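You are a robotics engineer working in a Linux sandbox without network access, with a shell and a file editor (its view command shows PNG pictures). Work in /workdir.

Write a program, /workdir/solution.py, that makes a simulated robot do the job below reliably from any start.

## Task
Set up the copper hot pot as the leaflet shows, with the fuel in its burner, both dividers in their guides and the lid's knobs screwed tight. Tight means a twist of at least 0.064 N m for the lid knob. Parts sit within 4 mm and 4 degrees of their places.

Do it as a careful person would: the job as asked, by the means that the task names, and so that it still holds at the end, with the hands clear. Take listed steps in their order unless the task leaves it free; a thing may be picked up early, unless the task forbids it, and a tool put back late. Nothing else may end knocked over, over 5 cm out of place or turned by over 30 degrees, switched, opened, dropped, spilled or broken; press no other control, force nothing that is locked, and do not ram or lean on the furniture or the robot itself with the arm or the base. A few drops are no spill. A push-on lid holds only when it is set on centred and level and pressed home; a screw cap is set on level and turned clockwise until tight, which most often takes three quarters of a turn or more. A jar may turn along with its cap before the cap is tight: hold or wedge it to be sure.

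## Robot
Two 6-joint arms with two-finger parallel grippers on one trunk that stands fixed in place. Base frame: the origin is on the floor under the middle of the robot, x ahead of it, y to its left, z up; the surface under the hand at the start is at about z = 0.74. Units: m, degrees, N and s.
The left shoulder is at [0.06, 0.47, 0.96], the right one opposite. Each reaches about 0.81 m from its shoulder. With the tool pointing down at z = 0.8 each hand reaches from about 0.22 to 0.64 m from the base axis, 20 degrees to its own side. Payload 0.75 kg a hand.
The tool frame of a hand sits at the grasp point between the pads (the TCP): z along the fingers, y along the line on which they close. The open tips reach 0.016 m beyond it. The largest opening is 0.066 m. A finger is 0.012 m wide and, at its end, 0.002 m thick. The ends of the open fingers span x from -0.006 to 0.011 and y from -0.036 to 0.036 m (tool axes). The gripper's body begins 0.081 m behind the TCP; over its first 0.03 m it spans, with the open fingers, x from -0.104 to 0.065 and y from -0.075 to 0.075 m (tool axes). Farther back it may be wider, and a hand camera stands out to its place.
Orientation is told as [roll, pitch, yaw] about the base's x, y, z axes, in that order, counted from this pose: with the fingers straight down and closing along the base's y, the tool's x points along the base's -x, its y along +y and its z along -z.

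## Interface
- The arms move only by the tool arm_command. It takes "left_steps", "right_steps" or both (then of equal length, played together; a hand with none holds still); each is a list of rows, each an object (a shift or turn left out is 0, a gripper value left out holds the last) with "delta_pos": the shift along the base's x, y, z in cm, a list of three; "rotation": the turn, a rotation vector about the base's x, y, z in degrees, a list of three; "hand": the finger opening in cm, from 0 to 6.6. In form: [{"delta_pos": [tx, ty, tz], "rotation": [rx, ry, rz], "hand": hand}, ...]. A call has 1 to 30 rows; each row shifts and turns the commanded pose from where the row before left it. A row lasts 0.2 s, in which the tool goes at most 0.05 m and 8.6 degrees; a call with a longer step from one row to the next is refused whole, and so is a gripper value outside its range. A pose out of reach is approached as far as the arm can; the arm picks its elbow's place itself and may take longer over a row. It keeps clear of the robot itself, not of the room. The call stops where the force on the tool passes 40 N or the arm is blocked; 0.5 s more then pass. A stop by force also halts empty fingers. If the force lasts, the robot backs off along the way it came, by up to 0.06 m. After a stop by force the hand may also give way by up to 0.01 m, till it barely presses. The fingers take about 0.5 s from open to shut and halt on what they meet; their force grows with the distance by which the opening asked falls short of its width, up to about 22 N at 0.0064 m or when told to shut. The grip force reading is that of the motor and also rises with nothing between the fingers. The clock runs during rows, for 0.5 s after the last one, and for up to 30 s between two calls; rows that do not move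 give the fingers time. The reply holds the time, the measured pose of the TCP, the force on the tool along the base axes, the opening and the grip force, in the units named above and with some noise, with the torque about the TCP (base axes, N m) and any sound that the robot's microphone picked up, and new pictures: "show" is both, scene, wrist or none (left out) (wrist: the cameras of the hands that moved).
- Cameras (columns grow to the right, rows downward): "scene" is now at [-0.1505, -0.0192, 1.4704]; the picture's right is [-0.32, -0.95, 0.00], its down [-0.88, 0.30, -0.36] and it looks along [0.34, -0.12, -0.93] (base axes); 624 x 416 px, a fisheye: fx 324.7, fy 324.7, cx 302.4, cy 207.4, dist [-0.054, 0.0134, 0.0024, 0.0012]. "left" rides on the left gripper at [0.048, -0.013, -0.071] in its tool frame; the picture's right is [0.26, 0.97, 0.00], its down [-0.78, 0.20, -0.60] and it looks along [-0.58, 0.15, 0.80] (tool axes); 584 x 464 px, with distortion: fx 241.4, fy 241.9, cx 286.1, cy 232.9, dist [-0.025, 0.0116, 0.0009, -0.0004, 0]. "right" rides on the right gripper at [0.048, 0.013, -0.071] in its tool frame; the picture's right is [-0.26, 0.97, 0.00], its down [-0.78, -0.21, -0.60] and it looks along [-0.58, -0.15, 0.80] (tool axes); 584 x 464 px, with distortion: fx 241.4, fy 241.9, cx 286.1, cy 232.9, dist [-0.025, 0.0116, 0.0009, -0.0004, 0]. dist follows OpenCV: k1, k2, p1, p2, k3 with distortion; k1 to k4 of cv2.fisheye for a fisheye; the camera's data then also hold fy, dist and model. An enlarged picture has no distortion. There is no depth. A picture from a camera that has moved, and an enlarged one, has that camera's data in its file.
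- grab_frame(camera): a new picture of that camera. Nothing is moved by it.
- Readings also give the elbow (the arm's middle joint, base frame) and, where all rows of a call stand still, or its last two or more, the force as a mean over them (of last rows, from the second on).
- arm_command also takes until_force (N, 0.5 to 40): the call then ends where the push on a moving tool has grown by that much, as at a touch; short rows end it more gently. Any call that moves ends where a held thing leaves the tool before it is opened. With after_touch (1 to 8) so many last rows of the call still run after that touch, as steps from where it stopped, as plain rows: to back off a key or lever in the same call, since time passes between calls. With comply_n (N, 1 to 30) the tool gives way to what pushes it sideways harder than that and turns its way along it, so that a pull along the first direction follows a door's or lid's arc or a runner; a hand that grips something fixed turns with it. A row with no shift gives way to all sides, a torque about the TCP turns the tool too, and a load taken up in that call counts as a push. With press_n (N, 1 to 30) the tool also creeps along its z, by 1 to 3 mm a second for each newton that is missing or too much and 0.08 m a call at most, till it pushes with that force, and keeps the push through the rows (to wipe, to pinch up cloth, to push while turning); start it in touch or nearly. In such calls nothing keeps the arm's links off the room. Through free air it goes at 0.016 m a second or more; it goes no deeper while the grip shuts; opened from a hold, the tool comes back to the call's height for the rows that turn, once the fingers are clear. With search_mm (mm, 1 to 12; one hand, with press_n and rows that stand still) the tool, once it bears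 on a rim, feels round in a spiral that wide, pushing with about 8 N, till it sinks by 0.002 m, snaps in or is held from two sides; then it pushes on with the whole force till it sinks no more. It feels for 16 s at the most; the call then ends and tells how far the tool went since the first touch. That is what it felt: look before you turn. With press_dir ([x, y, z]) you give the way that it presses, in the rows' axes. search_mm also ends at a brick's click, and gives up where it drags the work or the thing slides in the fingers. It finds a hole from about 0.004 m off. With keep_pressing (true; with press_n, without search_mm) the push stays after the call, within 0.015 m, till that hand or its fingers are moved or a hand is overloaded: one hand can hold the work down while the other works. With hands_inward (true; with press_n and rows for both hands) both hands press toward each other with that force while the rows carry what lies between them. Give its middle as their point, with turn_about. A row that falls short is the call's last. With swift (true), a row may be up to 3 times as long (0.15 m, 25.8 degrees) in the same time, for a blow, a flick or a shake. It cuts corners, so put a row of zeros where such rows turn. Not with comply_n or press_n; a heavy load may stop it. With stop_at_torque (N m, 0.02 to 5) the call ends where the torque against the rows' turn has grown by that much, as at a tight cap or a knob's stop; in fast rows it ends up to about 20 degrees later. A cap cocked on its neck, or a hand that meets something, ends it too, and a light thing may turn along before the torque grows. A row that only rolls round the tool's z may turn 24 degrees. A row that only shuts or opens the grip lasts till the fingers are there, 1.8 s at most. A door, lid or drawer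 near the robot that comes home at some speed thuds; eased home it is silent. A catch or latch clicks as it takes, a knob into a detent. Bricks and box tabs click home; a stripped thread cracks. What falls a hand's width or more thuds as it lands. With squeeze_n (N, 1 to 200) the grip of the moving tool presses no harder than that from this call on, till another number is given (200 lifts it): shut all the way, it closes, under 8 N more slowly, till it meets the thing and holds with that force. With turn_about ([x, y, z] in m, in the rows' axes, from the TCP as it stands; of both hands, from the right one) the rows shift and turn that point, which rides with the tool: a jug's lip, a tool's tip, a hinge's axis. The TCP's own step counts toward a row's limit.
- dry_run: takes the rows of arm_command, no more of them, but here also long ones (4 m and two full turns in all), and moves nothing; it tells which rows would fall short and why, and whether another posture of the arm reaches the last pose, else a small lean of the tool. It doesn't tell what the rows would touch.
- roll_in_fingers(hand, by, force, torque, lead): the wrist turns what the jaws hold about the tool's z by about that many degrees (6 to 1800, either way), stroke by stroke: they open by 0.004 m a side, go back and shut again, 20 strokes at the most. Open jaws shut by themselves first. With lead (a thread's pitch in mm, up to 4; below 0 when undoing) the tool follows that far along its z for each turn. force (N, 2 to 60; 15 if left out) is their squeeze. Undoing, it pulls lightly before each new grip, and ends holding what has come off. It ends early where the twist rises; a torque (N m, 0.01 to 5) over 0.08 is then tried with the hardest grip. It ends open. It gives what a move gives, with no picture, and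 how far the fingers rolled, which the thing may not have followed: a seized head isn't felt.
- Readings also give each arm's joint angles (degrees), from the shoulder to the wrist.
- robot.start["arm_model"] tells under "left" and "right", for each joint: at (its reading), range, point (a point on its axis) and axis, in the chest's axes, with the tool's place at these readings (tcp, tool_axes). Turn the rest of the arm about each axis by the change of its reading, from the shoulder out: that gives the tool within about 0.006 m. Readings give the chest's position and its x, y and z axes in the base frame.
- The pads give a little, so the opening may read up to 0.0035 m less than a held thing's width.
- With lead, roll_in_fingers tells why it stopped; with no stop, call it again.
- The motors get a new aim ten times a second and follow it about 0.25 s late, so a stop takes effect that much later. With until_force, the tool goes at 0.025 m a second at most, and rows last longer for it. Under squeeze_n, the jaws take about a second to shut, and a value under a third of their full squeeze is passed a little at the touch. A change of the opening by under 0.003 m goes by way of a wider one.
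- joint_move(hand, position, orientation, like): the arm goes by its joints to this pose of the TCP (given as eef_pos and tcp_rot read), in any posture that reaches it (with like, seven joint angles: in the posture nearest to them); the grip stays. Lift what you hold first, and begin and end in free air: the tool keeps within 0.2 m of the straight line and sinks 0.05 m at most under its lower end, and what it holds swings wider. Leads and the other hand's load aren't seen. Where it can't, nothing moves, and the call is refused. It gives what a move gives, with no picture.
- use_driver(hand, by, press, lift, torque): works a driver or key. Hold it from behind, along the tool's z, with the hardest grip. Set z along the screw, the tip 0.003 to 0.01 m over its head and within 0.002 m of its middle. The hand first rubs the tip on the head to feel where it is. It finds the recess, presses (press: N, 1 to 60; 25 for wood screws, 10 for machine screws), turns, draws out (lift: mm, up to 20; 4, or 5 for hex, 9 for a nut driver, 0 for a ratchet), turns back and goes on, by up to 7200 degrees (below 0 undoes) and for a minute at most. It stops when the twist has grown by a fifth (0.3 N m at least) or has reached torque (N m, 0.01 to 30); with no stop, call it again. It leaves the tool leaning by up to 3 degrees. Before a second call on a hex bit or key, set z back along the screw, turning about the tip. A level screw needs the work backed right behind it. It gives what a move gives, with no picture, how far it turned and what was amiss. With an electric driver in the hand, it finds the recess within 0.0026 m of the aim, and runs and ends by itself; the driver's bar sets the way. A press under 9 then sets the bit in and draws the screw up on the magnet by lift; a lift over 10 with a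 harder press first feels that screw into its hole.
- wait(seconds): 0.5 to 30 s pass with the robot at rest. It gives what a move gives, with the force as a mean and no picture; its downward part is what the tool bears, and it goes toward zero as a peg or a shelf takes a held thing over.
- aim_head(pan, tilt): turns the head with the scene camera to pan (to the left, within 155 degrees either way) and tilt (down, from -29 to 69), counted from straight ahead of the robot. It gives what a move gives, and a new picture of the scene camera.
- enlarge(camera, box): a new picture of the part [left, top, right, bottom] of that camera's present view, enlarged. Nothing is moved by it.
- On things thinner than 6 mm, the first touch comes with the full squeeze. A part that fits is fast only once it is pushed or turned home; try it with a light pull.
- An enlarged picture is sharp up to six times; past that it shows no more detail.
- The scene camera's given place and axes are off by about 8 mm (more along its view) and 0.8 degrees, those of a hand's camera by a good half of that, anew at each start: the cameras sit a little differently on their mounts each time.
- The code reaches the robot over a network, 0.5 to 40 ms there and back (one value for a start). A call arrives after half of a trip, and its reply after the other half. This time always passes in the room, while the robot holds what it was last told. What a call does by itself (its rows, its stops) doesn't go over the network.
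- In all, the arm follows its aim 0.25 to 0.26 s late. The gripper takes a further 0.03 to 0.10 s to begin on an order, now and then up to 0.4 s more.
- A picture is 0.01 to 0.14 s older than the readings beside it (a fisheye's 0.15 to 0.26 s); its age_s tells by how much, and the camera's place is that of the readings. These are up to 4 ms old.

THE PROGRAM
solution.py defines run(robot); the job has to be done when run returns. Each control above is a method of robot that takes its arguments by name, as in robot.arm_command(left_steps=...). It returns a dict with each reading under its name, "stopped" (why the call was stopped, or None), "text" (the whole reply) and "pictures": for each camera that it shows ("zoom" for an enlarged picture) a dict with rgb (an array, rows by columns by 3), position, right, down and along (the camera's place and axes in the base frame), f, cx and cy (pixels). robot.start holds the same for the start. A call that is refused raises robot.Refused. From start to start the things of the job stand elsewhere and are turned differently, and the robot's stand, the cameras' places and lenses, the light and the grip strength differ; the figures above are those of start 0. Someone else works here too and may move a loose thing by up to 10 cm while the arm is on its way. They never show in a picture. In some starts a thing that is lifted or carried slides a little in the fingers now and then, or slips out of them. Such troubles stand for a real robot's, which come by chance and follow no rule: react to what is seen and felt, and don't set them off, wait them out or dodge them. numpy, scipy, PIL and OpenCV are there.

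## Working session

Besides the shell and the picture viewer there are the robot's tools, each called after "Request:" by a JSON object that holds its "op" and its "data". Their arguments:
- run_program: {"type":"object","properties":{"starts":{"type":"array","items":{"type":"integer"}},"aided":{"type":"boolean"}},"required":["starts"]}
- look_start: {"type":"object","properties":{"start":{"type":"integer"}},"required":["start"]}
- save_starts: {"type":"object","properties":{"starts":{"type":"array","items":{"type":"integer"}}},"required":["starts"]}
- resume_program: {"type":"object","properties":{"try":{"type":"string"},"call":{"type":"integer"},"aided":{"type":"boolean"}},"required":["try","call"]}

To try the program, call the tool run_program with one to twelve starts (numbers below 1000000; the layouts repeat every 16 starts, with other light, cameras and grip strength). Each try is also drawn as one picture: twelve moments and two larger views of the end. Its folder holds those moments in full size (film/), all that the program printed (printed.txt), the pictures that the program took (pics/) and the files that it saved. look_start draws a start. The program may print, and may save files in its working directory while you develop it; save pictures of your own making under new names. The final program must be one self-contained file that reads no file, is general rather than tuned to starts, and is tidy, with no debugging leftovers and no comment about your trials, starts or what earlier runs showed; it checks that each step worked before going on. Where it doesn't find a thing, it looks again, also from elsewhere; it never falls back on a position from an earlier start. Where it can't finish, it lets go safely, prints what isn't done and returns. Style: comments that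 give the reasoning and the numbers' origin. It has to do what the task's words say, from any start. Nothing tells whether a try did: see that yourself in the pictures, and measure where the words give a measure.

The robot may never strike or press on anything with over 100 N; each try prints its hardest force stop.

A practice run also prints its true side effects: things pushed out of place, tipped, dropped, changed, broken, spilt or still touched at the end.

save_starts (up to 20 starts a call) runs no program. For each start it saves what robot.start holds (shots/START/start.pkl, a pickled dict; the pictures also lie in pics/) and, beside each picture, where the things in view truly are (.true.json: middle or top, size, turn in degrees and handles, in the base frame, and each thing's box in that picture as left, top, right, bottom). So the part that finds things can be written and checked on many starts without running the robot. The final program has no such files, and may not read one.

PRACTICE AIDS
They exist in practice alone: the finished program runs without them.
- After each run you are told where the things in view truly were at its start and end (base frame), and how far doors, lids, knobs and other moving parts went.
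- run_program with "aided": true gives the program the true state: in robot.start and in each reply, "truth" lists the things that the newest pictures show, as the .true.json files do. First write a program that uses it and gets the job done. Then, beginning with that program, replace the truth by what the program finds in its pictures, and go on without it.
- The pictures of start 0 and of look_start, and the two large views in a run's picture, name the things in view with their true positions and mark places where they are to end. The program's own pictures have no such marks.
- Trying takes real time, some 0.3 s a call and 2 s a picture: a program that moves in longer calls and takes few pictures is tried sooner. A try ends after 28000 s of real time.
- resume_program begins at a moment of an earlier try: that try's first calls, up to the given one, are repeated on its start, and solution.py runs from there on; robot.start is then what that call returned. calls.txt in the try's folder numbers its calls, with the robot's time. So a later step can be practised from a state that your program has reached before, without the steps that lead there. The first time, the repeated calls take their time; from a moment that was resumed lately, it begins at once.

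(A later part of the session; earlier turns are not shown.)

Request:
{"op": "run_program", "data": {"starts": [309,310,311,312,313,314,315,316,317,320,322,323], "aided": true}}

```text
start 309: the program ran to its end; ended at 1706 s after 1059 calls; force stops 0; side effects: none; picture: runs/030_start309/film.png
truly, at the start (base frame, m): hot pot base middle [0.48, 0.106, 0.747], turned -77.0 degrees; burner cup middle [0.318, 0.044, 0.754], turned -22.0 degrees; fuel tablet middle [0.526, -0.1, 0.755], turned 140.0 degrees; flame ring middle [0.386, -0.089, 0.756], turned 88.0 degrees; pot stand middle [0.353, 0.487, 0.778], turned 136.0 degrees; copper pot middle [0.527, 0.391, 0.804], turned -94.0 degrees; broth divider middle [0.321, 0.326, 0.765], turned -94.0 degrees; broth divider middle [0.377, 0.322, 0.765], turned -94.0 degrees; copper lid middle [0.544, -0.245, 0.76], turned -90.0 degrees; chimney pipe middle [0.366, -0.232, 0.77], turned -90.0 degrees; chimney cap middle [0.425, -0.426, 0.754], turned -57.0 degrees; lid knob middle [0.588, -0.133, 0.758], turned -163.0 degrees; lid knob middle [0.431, -0.201, 0.758], turned -63.0 degrees; burner tray middle [0.476, -0.19, 0.746], turned -90.0 degrees; pot tray middle [0.455, 0.397, 0.748], turned -94.0 degrees
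truly, at the end (base frame, m): hot pot base middle [0.341, 0.053, 0.747], turned -77.0 degrees; pot stand middle [0.342, 0.052, 0.779], turned -33.0 degrees; copper pot middle [0.342, 0.051, 0.864], turned -102.0 degrees; copper lid middle [0.342, 0.05, 0.873], turned -101.0 degrees; chimney pipe middle [0.342, 0.052, 0.937], turned -143.0 degrees; chimney cap middle [0.342, 0.052, 0.969], turned 162.0 degrees; lid knob middle [0.286, 0.062, 0.888], turned -154.0 degrees; lid knob middle [0.398, 0.039, 0.888], turned 91.0 degrees; pot tray middle [0.455, 0.397, 0.748], turned -94.0 degrees; burner tray middle [0.476, -0.19, 0.746], turned -90.0 degrees
SLIP cup @54 ([0.32, 0.144, 0.754], 0)
Trouble: the burner cup is not where it was.
SLIP knob @691 ([0.488, -0.052, 0.758], 0)
SLIP cap @953 ([0.432, -0.042, 0.759], 132)
The hot pot is set up.
 calls 1059 real 2760 cpu 272 mem 299

start 310: the program ran to its end; ended at 1595 s after 992 calls; force stops 0; side effects: none; picture: runs/030_start310/film.png
truly, at the start (base frame, m): hot pot base middle [0.574, 0.01, 0.747], turned 179.0 degrees; burner cup middle [0.657, -0.145, 0.759], turned -94.0 degrees; fuel tablet middle [0.41, -0.497, 0.75], turned -27.0 degrees; flame ring middle [0.518, -0.163, 0.756], turned -10.0 degrees; pot stand middle [0.394, 0.351, 0.778], turned -81.0 degrees; copper pot middle [0.584, 0.388, 0.805], turned -67.0 degrees; broth divider middle [0.384, 0.203, 0.765], turned -81.0 degrees; broth divider middle [0.44, 0.211, 0.765], turned -81.0 degrees; copper lid middle [0.594, -0.295, 0.76], turned -90.0 degrees; chimney pipe middle [0.43, 0.037, 0.765], turned -38.0 degrees; chimney cap middle [0.395, -0.157, 0.759], turned -163.0 degrees; lid knob middle [0.581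, -0.135, 0.758], turned -90.0 degrees; lid knob middle [0.395, -0.335, 0.758], turned 82.0 degrees; pot tray middle [0.498, 0.302, 0.748], turned -81.0 degrees; burner tray middle [0.526, -0.24, 0.746], turned -90.0 degrees
truly, at the end (base frame, m): hot pot base middle [0.366, 0.039, 0.747], turned -176.0 degrees; pot stand middle [0.368, 0.039, 0.779], turned -107.0 degrees; copper pot middle [0.368, 0.038, 0.864], turned -101.0 degrees; copper lid middle [0.368, 0.038, 0.873], turned 79.0 degrees; chimney pipe middle [0.368, 0.038, 0.937], turned -26.0 degrees; chimney cap middle [0.368, 0.039, 0.969], turned -51.0 degrees; lid knob middle [0.312, 0.049, 0.888], turned 18.0 degrees; lid knob middle [0.424, 0.027, 0.888], turned -125.0 degrees; pot tray middle [0.498, 0.302, 0.748], turned -81.0 degrees; burner tray middle [0.526, -0.24, 0.746], turned -90.0 degrees
SLIP tablet @194 ([0.462, -0.342, 0.755], 0)
SLIP cap @888 ([0.474, -0.031, 0.754], 139)
The hot pot is set up.
 calls 992 real 2629 cpu 229 mem 307

start 311: the program ran to its end; ended at 2120 s after 1221 calls; force stops 0; side effects: none; picture: runs/030_start311/film.png
truly, at the start (base frame, m): hot pot base middle [0.52, 0.091, 0.747], turned -73.0 degrees; burner cup middle [0.342, -0.063, 0.759], turned -27.0 degrees; fuel tablet middle [0.329, -0.187, 0.755], turned 27.0 degrees; flame ring middle [0.431, -0.082, 0.756], turned -90.0 degrees; pot stand middle [0.373, 0.431, 0.778], turned -90.0 degrees; copper pot middle [0.54, 0.368, 0.804], turned -90.0 degrees; broth divider middle [0.341, 0.286, 0.765], turned -90.0 degrees; broth divider middle [0.397, 0.287, 0.765], turned -90.0 degrees; copper lid middle [0.532, -0.242, 0.76], turned -90.0 degrees; chimney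 pipe middle [0.316, 0.036, 0.765], turned -113.0 degrees; chimney cap middle [0.405, -0.242, 0.759], turned 74.0 degrees; lid knob middle [0.526, -0.115, 0.758], turned 11.0 degrees; lid knob middle [0.613, -0.112, 0.758], turned -176.0 degrees; burner tray middle [0.464, -0.187, 0.746], turned -90.0 degrees; pot tray middle [0.468, 0.367, 0.748], turned -90.0 degrees; hot pot leaflet middle [0.772, 0.14, 0.873], turned -92.0 degrees
truly, at the end (base frame, m): hot pot base middle [0.335, 0.054, 0.747], turned -68.0 degrees; pot stand middle [0.335, 0.054, 0.779], turned -180.0 degrees; copper pot middle [0.335, 0.053, 0.864], turned -102.0 degrees; copper lid middle [0.335, 0.052, 0.873], turned 78.0 degrees; chimney pipe middle [0.336, 0.054, 0.937], turned -80.0 degrees; chimney cap middle [0.335, 0.054, 0.969], turned 38.0 degrees; lid knob middle [0.391, 0.041, 0.888], turned 59.0 degrees; lid knob middle [0.28, 0.064, 0.888], turned -62.0 degrees; pot tray middle [0.468, 0.367, 0.748], turned -90.0 degrees; burner tray middle [0.464, -0.187, 0.746], turned -90.0 degrees
SLIP pipe @54 ([0.401, 0.107, 0.765], 0)
SLIP ring @242 ([0.397, -0.013, 0.761], 8)
Trouble: the left arm was stopped in row 24 (left hand): the held thin
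SLIP pot @458 ([0.533, 0.27, 0.827], 34)
Trouble: the divider is not where it was.
Trouble: the divider is not where it was.
SLIP cap @1146 ([0.412, -0.146, 0.759], 0)
The hot pot is set up.
 calls 1221 real 4112 cpu 613 mem 315

start 312: the program ran to its end; ended at 1478 s after 824 calls; force stops 0; side effects: none; picture: runs/030_start312/film.png
truly, at the start (base frame, m): hot pot base middle [0.524, 0.089, 0.747], turned -93.0 degrees; burner cup middle [0.292, 0.085, 0.754], turned 86.0 degrees; fuel tablet middle [0.373, 0.132, 0.75], turned -51.0 degrees; flame ring middle [0.343, -0.13, 0.756], turned 47.0 degrees; pot stand middle [0.348, 0.467, 0.778], turned 67.0 degrees; copper pot middle [0.528, 0.378, 0.804], turned -88.0 degrees; broth divider middle [0.331, 0.291, 0.765], turned -88.0 degrees; broth divider middle [0.387, 0.293, 0.765], turned -88.0 degrees; copper lid middle [0.544, -0.245, 0.76], turned -90.0 degrees; chimney pipe middle [0.412, -0.239, 0.77], turned -26.0 degrees; chimney cap middle [0.331, -0.371, 0.754], turned 9.0 degrees; lid knob middle [0.527, -0.025, 0.754], turned -111.0 degrees; lid knob middle [0.578, -0.114, 0.758], turned -163.0 degrees; burner tray middle [0.476, -0.19, 0.746], turned -90.0 degrees; pot tray middle [0.456, 0.375, 0.748], turned -88.0 degrees
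truly, at the end (base frame, m): hot pot base middle [0.348, 0.066, 0.747], turned -89.0 degrees; burner cup middle [0.348, 0.065, 0.76], turned 163.0 degrees; fuel tablet middle [0.401, 0.173, 0.75], turned -129.0 degrees; flame ring middle [0.343, -0.13, 0.756], turned 47.0 degrees; pot stand middle [0.348, 0.467, 0.778], turned 67.0 degrees; copper pot middle [0.528, 0.378, 0.804], turned -88.0 degrees; broth divider middle [0.331, 0.291, 0.765], turned -88.0 degrees; broth divider middle [0.387, 0.293, 0.765], turned -88.0 degrees; copper lid middle [0.544, -0.245, 0.76], turned -90.0 degrees; chimney pipe middle [0.412, -0.239, 0.77], turned -26.0 degrees; chimney cap middle [0.331, -0.371, 0.754], turned 9.0 degrees; lid knob middle [0.527, -0.025, 0.754], turned -111.0 degrees; lid knob middle [0.578, -0.114, 0.758], turned -163.0 degrees; pot tray middle [0.456, 0.375, 0.748], turned -88.0 degrees; burner tray middle [0.476, -0.19, 0.746], turned -90.0 degrees
SLIP cup @57 ([0.429, 0.219, 0.767], 0)
SLIP tablet @104 ([0.432, 0.201, 0.773], 82)
Trouble: the fuel tablet is nowhere to be seen.
Trouble: the fuel tablet does not go in.
Trouble: the fuel tablet does not go in.
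Trouble: the fuel tablet does not go in.
Trouble: the fuel tablet does not go in.
Trouble: the fuel tablet does not go in.
Not done: fuel tablet, flame ring, pot stand, pot, divider, divider, lid, lid kn
 calls 824 real 2102 cpu 252 mem 320

start 313: the program ran to its end; ended at 1556 s after 979 calls; force stops 0; side effects: none; picture: runs/030_start313/film.png
truly, at the start (base frame, m): hot pot base middle [0.494, 0.073, 0.747], turned -86.0 degrees; burner cup middle [0.319, -0.008, 0.754], turned -126.0 degrees; fuel tablet middle [0.356, -0.156, 0.755], turned -90.0 degrees; flame ring middle [0.47, -0.107, 0.756], turned 2.0 degrees; pot stand middle [0.356, 0.441, 0.778], turned -141.0 degrees; copper pot middle [0.536, 0.397, 0.804], turned -92.0 degrees; broth divider middle [0.333, 0.324, 0.765], turned -92.0 degrees; broth divider middle [0.389, 0.322, 0.765], turned -92.0 degrees; copper lid middle [0.544, -0.245, 0.76], turned -90.0 degrees; chimney pipe middle [0.342, -0.243, 0.77], turned -91.0 degrees; chimney cap middle [0.478, -0.457, 0.754], turned 115.0 degrees; lid knob middle [0.431, -0.294, 0.758], turned -124.0 degrees; lid knob middle [0.412, -0.062, 0.758], turned 175.0 degrees; burner tray middle [0.476, -0.19, 0.746], turned -90.0 degrees; pot tray middle [0.464, 0.4, 0.748], turned -92.0 degrees; hot pot leaflet middle [0.758, 0.134, 0.873], turned -90.0 degrees
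truly, at the end (base frame, m): hot pot base middle [0.343, 0.065, 0.747], turned -85.0 degrees; pot stand middle [0.344, 0.065, 0.779], turned 46.0 degrees; copper pot middle [0.344, 0.064, 0.864], turned -102.0 degrees; copper lid middle [0.344, 0.063, 0.873], turned -101.0 degrees; chimney pipe middle [0.345, 0.065, 0.937], turned 21.0 degrees; chimney cap middle [0.344, 0.066, 0.969], turned -114.0 degrees; lid knob middle [0.288, 0.074, 0.888], turned 179.0 degrees; lid knob middle [0.4, 0.052, 0.888], turned -33.0 degrees; pot tray middle [0.464, 0.399, 0.748], turned -92.0 degrees; burner tray middle [0.476, -0.19, 0.746], turned -90.0 degrees
SLIP knob @459 ([0.372, -0.055, 0.758], 180)
The hot pot is set up.
 calls 979 real 2537 cpu 218 mem 302

start 314: the program ran to its end; ended at 1348 s after 626 calls; force stops 1, the hardest at 40 N; side effects: none; picture: runs/030_start314/film.png
truly, at the start (base frame, m): hot pot base middle [0.425, 0.048, 0.747], turned 94.0 degrees; burner cup middle [0.339, -0.352, 0.759], turned 174.0 degrees; fuel tablet middle [0.295, -0.174, 0.755], turned 12.0 degrees; flame ring middle [0.534, -0.153, 0.756], turned -5.0 degrees; pot stand middle [0.318, 0.41, 0.778], turned 174.0 degrees; copper pot middle [0.482, 0.317, 0.804], turned -92.0 degrees; broth divider middle [0.279, 0.244, 0.765], turned -92.0 degrees; broth divider middle [0.335, 0.242, 0.765], turned -92.0 degrees; copper lid middle [0.494, -0.295, 0.76], turned -90.0 degrees; chimney pipe middle [0.643, -0.276, 0.765], turned -123.0 degrees; chimney cap middle [0.409, -0.514, 0.754], turned -103.0 degrees; lid knob middle [0.291, 0.066, 0.753], turned 121.0 degrees; lid knob middle [0.553, 0.035, 0.753], turned 82.0 degrees; burner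 tray middle [0.426, -0.24, 0.746], turned -90.0 degrees; pot tray middle [0.41, 0.32, 0.748], turned -92.0 degrees; hot pot leaflet middle [0.731, 0.064, 0.873], turned -89.0 degrees
truly, at the end (base frame, m): hot pot base middle [0.327, 0.059, 0.747], turned 94.0 degrees; pot stand middle [0.328, 0.059, 0.779], turned -168.0 degrees; copper pot middle [0.328, 0.058, 0.864], turned -101.0 degrees; broth divider middle [0.279, 0.244, 0.765], turned -92.0 degrees; copper lid middle [0.494, -0.295, 0.76], turned -90.0 degrees; chimney pipe middle [0.643, -0.276, 0.765], turned -123.0 degrees; chimney cap middle [0.409, -0.514, 0.754], turned -103.0 degrees; lid knob middle [0.382, 0.227, 0.758], turned 151.0 degrees; lid knob middle [0.553, 0.035, 0.753], turned 82.0 degrees; pot tray middle [0.41, 0.32, 0.748], turned -92.0 degrees; burner tray middle [0.426, -0.24, 0.746], turned -90.0 degrees
SLIP divider @329 ([0.326, 0.228, 0.775], 27)
Trouble: the right arm was stopped in row 9 (right hand): the force on
Trouble: no hand can get the divider to its place.
Trouble: the fingers missed the divider.
Trouble: the fingers missed the divider.
Trouble: the fingers missed the divider.
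Trouble: the fingers missed the divider.
Trouble: the divider is not where it was.
Trouble: the divider is not where it was.
Not done: divider, divider, lid, lid knob, lid knob, chimney pipe, chimney cap
 calls 626 real 3437 cpu 984 mem 343

start 315: the program ran to its end; ended at 2035 s after 1328 calls; force stops 0; side effects: none; picture: runs/030_start315/film.png
truly, at the start (base frame, m): hot pot base middle [0.537, 0.146, 0.747], turned 88.0 degrees; burner cup middle [0.4, 0.198, 0.754], turned -147.0 degrees; fuel tablet middle [0.335, 0.105, 0.75], turned 77.0 degrees; flame ring middle [0.498, -0.048, 0.756], turned 103.0 degrees; pot stand middle [0.421, 0.492, 0.778], turned -92.0 degrees; copper pot middle [0.586, 0.521, 0.805], turned 84.0 degrees; broth divider middle [0.383, 0.348, 0.765], turned -92.0 degrees; broth divider middle [0.439, 0.346, 0.765], turned -92.0 degrees; copper lid middle [0.576, -0.192, 0.76], turned -90.0 degrees; chimney pipe middle [0.4, -0.358, 0.765], turned -171.0 degrees; chimney cap middle [0.624, -0.029, 0.759], turned -39.0 degrees; lid knob middle [0.393, -0.077, 0.758], turned 152.0 degrees; lid knob middle [0.373, -0.017, 0.758], turned -34.0 degrees; burner tray middle [0.509, -0.137, 0.746], turned -90.0 degrees; pot tray middle [0.514, 0.424, 0.748], turned -92.0 degrees
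truly, at the end (base frame, m): hot pot base middle [0.376, 0.11, 0.747], turned 92.0 degrees; pot stand middle [0.377, 0.109, 0.779], turned 113.0 degrees; copper pot middle [0.377, 0.109, 0.864], turned 86.0 degrees; copper lid middle [0.376, 0.107, 0.873], turned -97.0 degrees; chimney pipe middle [0.377, 0.108, 0.937], turned -140.0 degrees; chimney cap middle [0.377, 0.107, 0.969], turned -59.0 degrees; lid knob middle [0.433, 0.101, 0.888], turned -134.0 degrees; lid knob middle [0.32, 0.114, 0.888], turned -100.0 degrees; pot tray middle [0.514, 0.424, 0.748], turned -92.0 degrees
Trouble: the burner cup is not where it was.
SLIP cup @87 ([0.485, 0.301, 0.759], 0)
SLIP tablet @244 ([0.356, 0.205, 0.753], 10)
SLIP ring @321 ([0.458, 0.018, 0.764], 0)
SLIP divider @491 ([0.386, 0.235, 0.742], 90)
SLIP knob @770 ([0.381, -0.067, 0.758], 0)
SLIP pipe @1181 ([0.443, -0.02, 0.77], 0)
SLIP cap @1254 ([0.517, 0.051, 0.754], 0)
The hot pot is set up.
 calls 1328 real 3441 cpu 366 mem 314

start 316: the program ran to its end; ended at 1659 s after 899 calls; force stops 0; side effects: none; picture: runs/030_start316/film.png
truly, at the start (base frame, m): hot pot base middle [0.456, 0.137, 0.747], turned -93.0 degrees; burner cup middle [0.306, -0.028, 0.759], turned -90.0 degrees; fuel tablet middle [0.309, -0.352, 0.75], turned 55.0 degrees; flame ring middle [0.273, 0.139, 0.751], turned -116.0 degrees; pot stand middle [0.315, 0.456, 0.778], turned 25.0 degrees; copper pot middle [0.483, 0.435, 0.804], turned -87.0 degrees; broth divider middle [0.288, 0.344, 0.765], turned -87.0 degrees; broth divider middle [0.344, 0.347, 0.765], turned -87.0 degrees; copper lid middle [0.494, -0.195, 0.76], turned -90.0 degrees; chimney pipe middle [0.399, -0.386, 0.765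], turned 130.0 degrees; chimney cap middle [0.354, -0.179, 0.759], turned -76.0 degrees; lid knob middle [0.221, -0.14, 0.753], turned -20.0 degrees; lid knob middle [0.506, -0.069, 0.758], turned 175.0 degrees; burner tray middle [0.426, -0.14, 0.746], turned -90.0 degrees; hot pot leaflet middle [0.711, 0.13, 0.873], turned -89.0 degrees
truly, at the end (base frame, m): hot pot base middle [0.298, 0.097, 0.747], turned -95.0 degrees; pot stand middle [0.299, 0.096, 0.779], turned 35.0 degrees; copper pot middle [0.299, 0.096, 0.864], turned -103.0 degrees; broth divider middle [0.286, 0.277, 0.754], turned -116.0 degrees; broth divider middle [0.311, 0.145, 0.837], turned -102.0 degrees; copper lid middle [0.494, -0.195, 0.76], turned -90.0 degrees; chimney pipe middle [0.399, -0.386, 0.765], turned 130.0 degrees; chimney cap middle [0.354, -0.179, 0.759], turned -76.0 degrees; lid knob middle [0.221, -0.14, 0.753], turned -20.0 degrees; lid knob middle [0.506, -0.069, 0.758], turned 175.0 degrees; pot tray middle [0.411, 0.431, 0.748], turned -87.0 degrees
SLIP cup @196 ([0.298, 0.091, 0.765], 13)
Trouble: the right arm was stopped in row 11 (right hand): the held th
SLIP tablet @301 ([0.296, -0.034, 0.765], 90)
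SLIP ring @439 ([0.377, 0.22, 0.751], 0)
SLIP pot @548 ([0.42, 0.22, 0.802], 3)
SLIP divider @678 ([0.286, 0.278, 0.754], 96)
Trouble: the divider is not where it was.
Trouble: the divider is not where it was.
Trouble: the fingers missed the divider.
Trouble: the divider is not where it was.
Trouble: no hand can get the divider to its place.
Trouble: no hand can get the divider to its place.
Trouble: no hand can get the divider to its place.
Trouble: the divider is not where it was.
Not done: divider, lid, lid knob, lid knob, chimney pipe, chimney cap
 calls 899 real 3058 cpu 623 mem 316

start 317: the program ran to its end; ended at 1602 s after 1036 calls; force stops 0; side effects: none; picture: runs/030_start317/film.png
truly, at the start (base frame, m): hot pot base middle [0.528, 0.037, 0.747], turned -97.0 degrees; burner cup middle [0.447, -0.147, 0.759], turned -124.0 degrees; fuel tablet middle [0.372, -0.269, 0.755], turned -89.0 degrees; flame ring middle [0.369, 0.06, 0.751], turned -135.0 degrees; pot stand middle [0.409, 0.433, 0.778], turned -53.0 degrees; copper pot middle [0.576, 0.33, 0.804], turned -97.0 degrees; broth divider middle [0.368, 0.273, 0.765], turned -97.0 degrees; broth divider middle [0.424, 0.267, 0.765], turned -97.0 degrees; copper lid middle [0.583, -0.322, 0.761], turned 50.0 degrees; chimney pipe middle [0.361, -0.144, 0.77], turned 108.0 degrees; chimney cap middle [0.398, -0.386, 0.759], turned -102.0 degrees; lid knob middle [0.599, -0.133, 0.758], turned 140.0 degrees; lid knob middle [0.432, -0.28, 0.758], turned 145.0 degrees; burner tray middle [0.495, -0.256, 0.746], turned -85.0 degrees; pot tray middle [0.505, 0.338, 0.748], turned -97.0 degrees
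truly, at the end (base frame, m): hot pot base middle [0.371, 0.089, 0.747], turned -95.0 degrees; pot stand middle [0.371, 0.087, 0.779], turned 158.0 degrees; copper pot middle [0.371, 0.086, 0.864], turned -97.0 degrees; copper lid middle [0.371, 0.085, 0.873], turned 83.0 degrees; chimney pipe middle [0.372, 0.086, 0.937], turned 87.0 degrees; chimney cap middle [0.372, 0.086, 0.969], turned -149.0 degrees; lid knob middle [0.315, 0.093, 0.888], turned -78.0 degrees; lid knob middle [0.428, 0.078, 0.888], turned -49.0 degrees; pot tray middle [0.505, 0.338, 0.748], turned -97.0 degrees; burner tray middle [0.495, -0.256, 0.746], turned -85.0 degrees
SLIP ring @77 ([0.404, 0.096, 0.751], 0)
SLIP pot @358 ([0.369, 0.087, 0.864], 0)
SLIP knob @583 ([0.436, -0.235, 0.758], 0)
The hot pot is set up.
 calls 1036 real 2590 cpu 211 mem 320

start 320: the program ran to its end; ended at 2398 s after 1280 calls; force stops 0; side effects: none; picture: runs/030_start320/film.png
truly, at the start (base frame, m): hot pot base middle [0.374, 0.026, 0.747], turned -11.0 degrees; burner cup middle [0.306, -0.128, 0.759], turned -90.0 degrees; fuel tablet middle [0.292, -0.196, 0.755], turned -70.0 degrees; flame ring middle [0.378, -0.147, 0.756], turned -2.0 degrees; pot stand middle [0.316, 0.381, 0.778], turned -1.0 degrees; copper pot middle [0.493, 0.29, 0.804], turned -90.0 degrees; broth divider middle [0.292, 0.211, 0.765], turned -90.0 degrees; broth divider middle [0.348, 0.211, 0.765], turned -90.0 degrees; copper lid middle [0.494, -0.295, 0.76], turned -90.0 degrees; chimney pipe middle [0.316, -0.282, 0.77], turned -90.0 degrees; chimney cap middle [0.33, -0.477, 0.754], turned 174.0 degrees; lid knob middle [0.536, -0.008, 0.753], turned -102.0 degrees; lid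 knob middle [0.633, -0.305, 0.753], turned 144.0 degrees; burner tray middle [0.426, -0.24, 0.746], turned -90.0 degrees; pot tray middle [0.421, 0.291, 0.748], turned -90.0 degrees; hot pot leaflet middle [0.721, 0.031, 0.873], turned -94.0 degrees
truly, at the end (base frame, m): hot pot base middle [0.326, 0.048, 0.747], turned -12.0 degrees; pot stand middle [0.326, 0.049, 0.779], turned -34.0 degrees; copper pot middle [0.327, 0.048, 0.864], turned -101.0 degrees; copper lid middle [0.327, 0.047, 0.873], turned -102.0 degrees; chimney pipe middle [0.327, 0.048, 0.937], turned -124.0 degrees; chimney cap middle [0.327, 0.048, 0.969], turned -37.0 degrees; lid knob middle [0.383, 0.036, 0.888], turned -160.0 degrees; lid knob middle [0.271, 0.059, 0.888], turned -94.0 degrees; pot tray middle [0.421, 0.291, 0.748], turned -90.0 degrees; burner tray middle [0.426, -0.24, 0.746], turned -90.0 degrees
SLIP ring @149 ([0.355, -0.031, 0.758], 15)
SLIP divider @534 ([0.287, 0.211, 0.777], 0)
SLIP knob @665 ([0.46, 0.015, 0.753], 90)
Trouble: the lid knob is not where it was.
SLIP pipe @1105 ([0.219, -0.256, 0.765], 180)
SLIP cap @1209 ([0.498, 0.076, 0.754], 0)
The hot pot is set up.
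 calls 1280 real 4021 cpu 594 mem 317

start 322: the program ran to its end; ended at 1456 s after 640 calls; force stops 0; side effects: none; picture: runs/030_start322/film.png
truly, at the start (base frame, m): hot pot base middle [0.426, 0.068, 0.747], turned -89.0 degrees; burner cup middle [0.556, 0.057, 0.754], turned -108.0 degrees; fuel tablet middle [0.372, -0.162, 0.755], turned 127.0 degrees; flame ring middle [0.438, -0.08, 0.756], turned -176.0 degrees; pot stand middle [0.313, 0.413, 0.778], turned -94.0 degrees; copper pot middle [0.478, 0.419, 0.804], turned -91.0 degrees; broth divider middle [0.27, 0.268, 0.765], turned -90.0 degrees; broth divider middle [0.326, 0.268, 0.765], turned -90.0 degrees; copper lid middle [0.494, -0.245, 0.76], turned -90.0 degrees; chimney pipe middle [0.471, -0.431, 0.765], turned -15.0 degrees; chimney cap middle [0.338, -0.249, 0.759], turned 47.0 degrees; lid knob middle [0.28, 0.151, 0.753], turned -33.0 degrees; lid knob middle [0.472, -0.359, 0.753], turned -52.0 degrees; burner tray middle [0.426, -0.19, 0.746], turned -90.0 degrees; pot tray middle [0.398, 0.348, 0.748], turned -90.0 degrees; hot pot leaflet middle [0.721, 0.139, 0.873], turned -88.0 degrees
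truly, at the end (base frame, m): hot pot base middle [0.341, 0.059, 0.747], turned -91.0 degrees; pot stand middle [0.341, 0.058, 0.779], turned 100.0 degrees; copper pot middle [0.341, 0.057, 0.864], turned -100.0 degrees; broth divider middle [0.271, 0.268, 0.765], turned -90.0 degrees; broth divider middle [0.35, 0.247, 0.756], turned -90.0 degrees; copper lid middle [0.494, -0.245, 0.76], turned -90.0 degrees; chimney pipe middle [0.471, -0.431, 0.765], turned -15.0 degrees; chimney cap middle [0.338, -0.249, 0.759], turned 47.0 degrees; lid knob middle [0.472, -0.359, 0.753], turned -52.0 degrees; pot tray middle [0.398, 0.348, 0.748], turned -90.0 degrees; burner tray middle [0.426, -0.19, 0.746], turned -90.0 degrees
SLIP ring @147 ([0.394, -0.01, 0.765], 1)
SLIP pot @289 ([0.473, 0.3, 0.804], 0)
SLIP divider @380 ([0.331, 0.25, 0.777], 0)
Trouble: the fingers missed the divider.
Trouble: the fingers missed the divider.
Trouble: no hand can get the divider to its place.
Trouble: the divider is not where it was.
Trouble: the divider is not where it was.
Trouble: the divider is not where it was.
Trouble: the divider is not where it was.
Trouble: the divider is not where it was.
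Not done: divider, divider, lid, lid knob, lid knob, chimney pipe, chimney cap
 calls 640 real 3438 cpu 931 mem 345

start 323: the program ran to its end; ended at 1217 s after 619 calls; force stops 0; side effects: none; picture: runs/030_start323/film.png
truly, at the start (base frame, m): hot pot base middle [0.344, 0.02, 0.747], turned 7.0 degrees; burner cup middle [0.292, -0.128, 0.759], turned 18.0 degrees; fuel tablet middle [0.303, -0.363, 0.755], turned -177.0 degrees; flame ring middle [0.544, -0.14, 0.756], turned -36.0 degrees; pot stand middle [0.311, 0.377, 0.778], turned 157.0 degrees; copper pot middle [0.479, 0.333, 0.804], turned -94.0 degrees; broth divider middle [0.274, 0.268, 0.765], turned -94.0 degrees; broth divider middle [0.33, 0.264, 0.765], turned -94.0 degrees; copper lid middle [0.494, -0.295, 0.76], turned -90.0 degrees; chimney pipe middle [0.488, 0.004, 0.765], turned -51.0 degrees; chimney cap middle [0.308, -0.455, 0.754], turned -63.0 degrees; lid knob middle [0.283, -0.199, 0.758], turned 73.0 degrees; lid knob middle [0.715, -0.229, 0.753], turned -36.0 degrees; burner tray middle [0.426, -0.24, 0.746], turned -90.0 degrees; pot tray middle [0.407, 0.338, 0.748], turned -94.0 degrees
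truly, at the end (base frame, m): hot pot base middle [0.317, 0.059, 0.747], turned 7.0 degrees; burner cup middle [0.318, 0.06, 0.76], turned 139.0 degrees; flame ring middle [0.318, 0.06, 0.778], turned -97.0 degrees; pot stand middle [0.319, 0.058, 0.779], turned 132.0 degrees; copper pot middle [0.318, 0.058, 0.864], turned -102.0 degrees; broth divider middle [0.329, 0.107, 0.837], turned -102.0 degrees; broth divider middle [0.347, 0.223, 0.765], turned 81.0 degrees; copper lid middle [0.494, -0.295, 0.76], turned -90.0 degrees; chimney pipe middle [0.488, 0.004, 0.765], turned -51.0 degrees; chimney cap middle [0.308, -0.455, 0.754], turned -63.0 degrees; lid knob middle [0.283, -0.199, 0.758], turned 73.0 degrees; pot tray middle [0.407, 0.338, 0.748], turned -94.0 degrees; burner tray middle [0.426, -0.24, 0.746], turned -90.0 degrees
Trouble: the right arm was stopped in row 8 (right hand): the held thi
SLIP tablet @154 ([0.314, -0.305, 0.755], 0)
SLIP divider @354 ([0.347, 0.223, 0.765], 180)
Trouble: the divider is not where it was.
Trouble: the divider is not where it was.
Trouble: the fingers missed the divider.
Trouble: the fingers missed the divider.
Trouble: the divider is not where it was.
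Trouble: the divider is not where it was.
Trouble: the divider is not where it was.
Trouble: the divider is not where it was.
Trouble: the divider is not where it was.
Not done: divider, lid, lid knob, lid knob, chimney pipe, chimney cap
 calls 619 real 2732 cpu 536 mem 328
```

```bash
cd /workdir; ls; wc -l src/*.py; ls runs | tail -15
```

```text
build.py
dev
mont.py
pics
runs
shots
solution.py
src
start0
top.py
truthtab.py
     8 src/00_head.py
    92 src/10_geometry.py
   162 src/20_solids.py
   135 src/25_parts.py
   265 src/30_vision.py
   180 src/35_finding.py
   352 src/40_arm.py
   444 src/50_table.py
   191 src/60_planning.py
   284 src/70_handling.py
   392 src/80_job.py
  2505 total
029_start306
029_start307
029_start308
030_start309
030_start310
030_start311
030_start312
030_start313
030_start314
030_start315
030_start316
030_start317
030_start320
030_start322
030_start323
```

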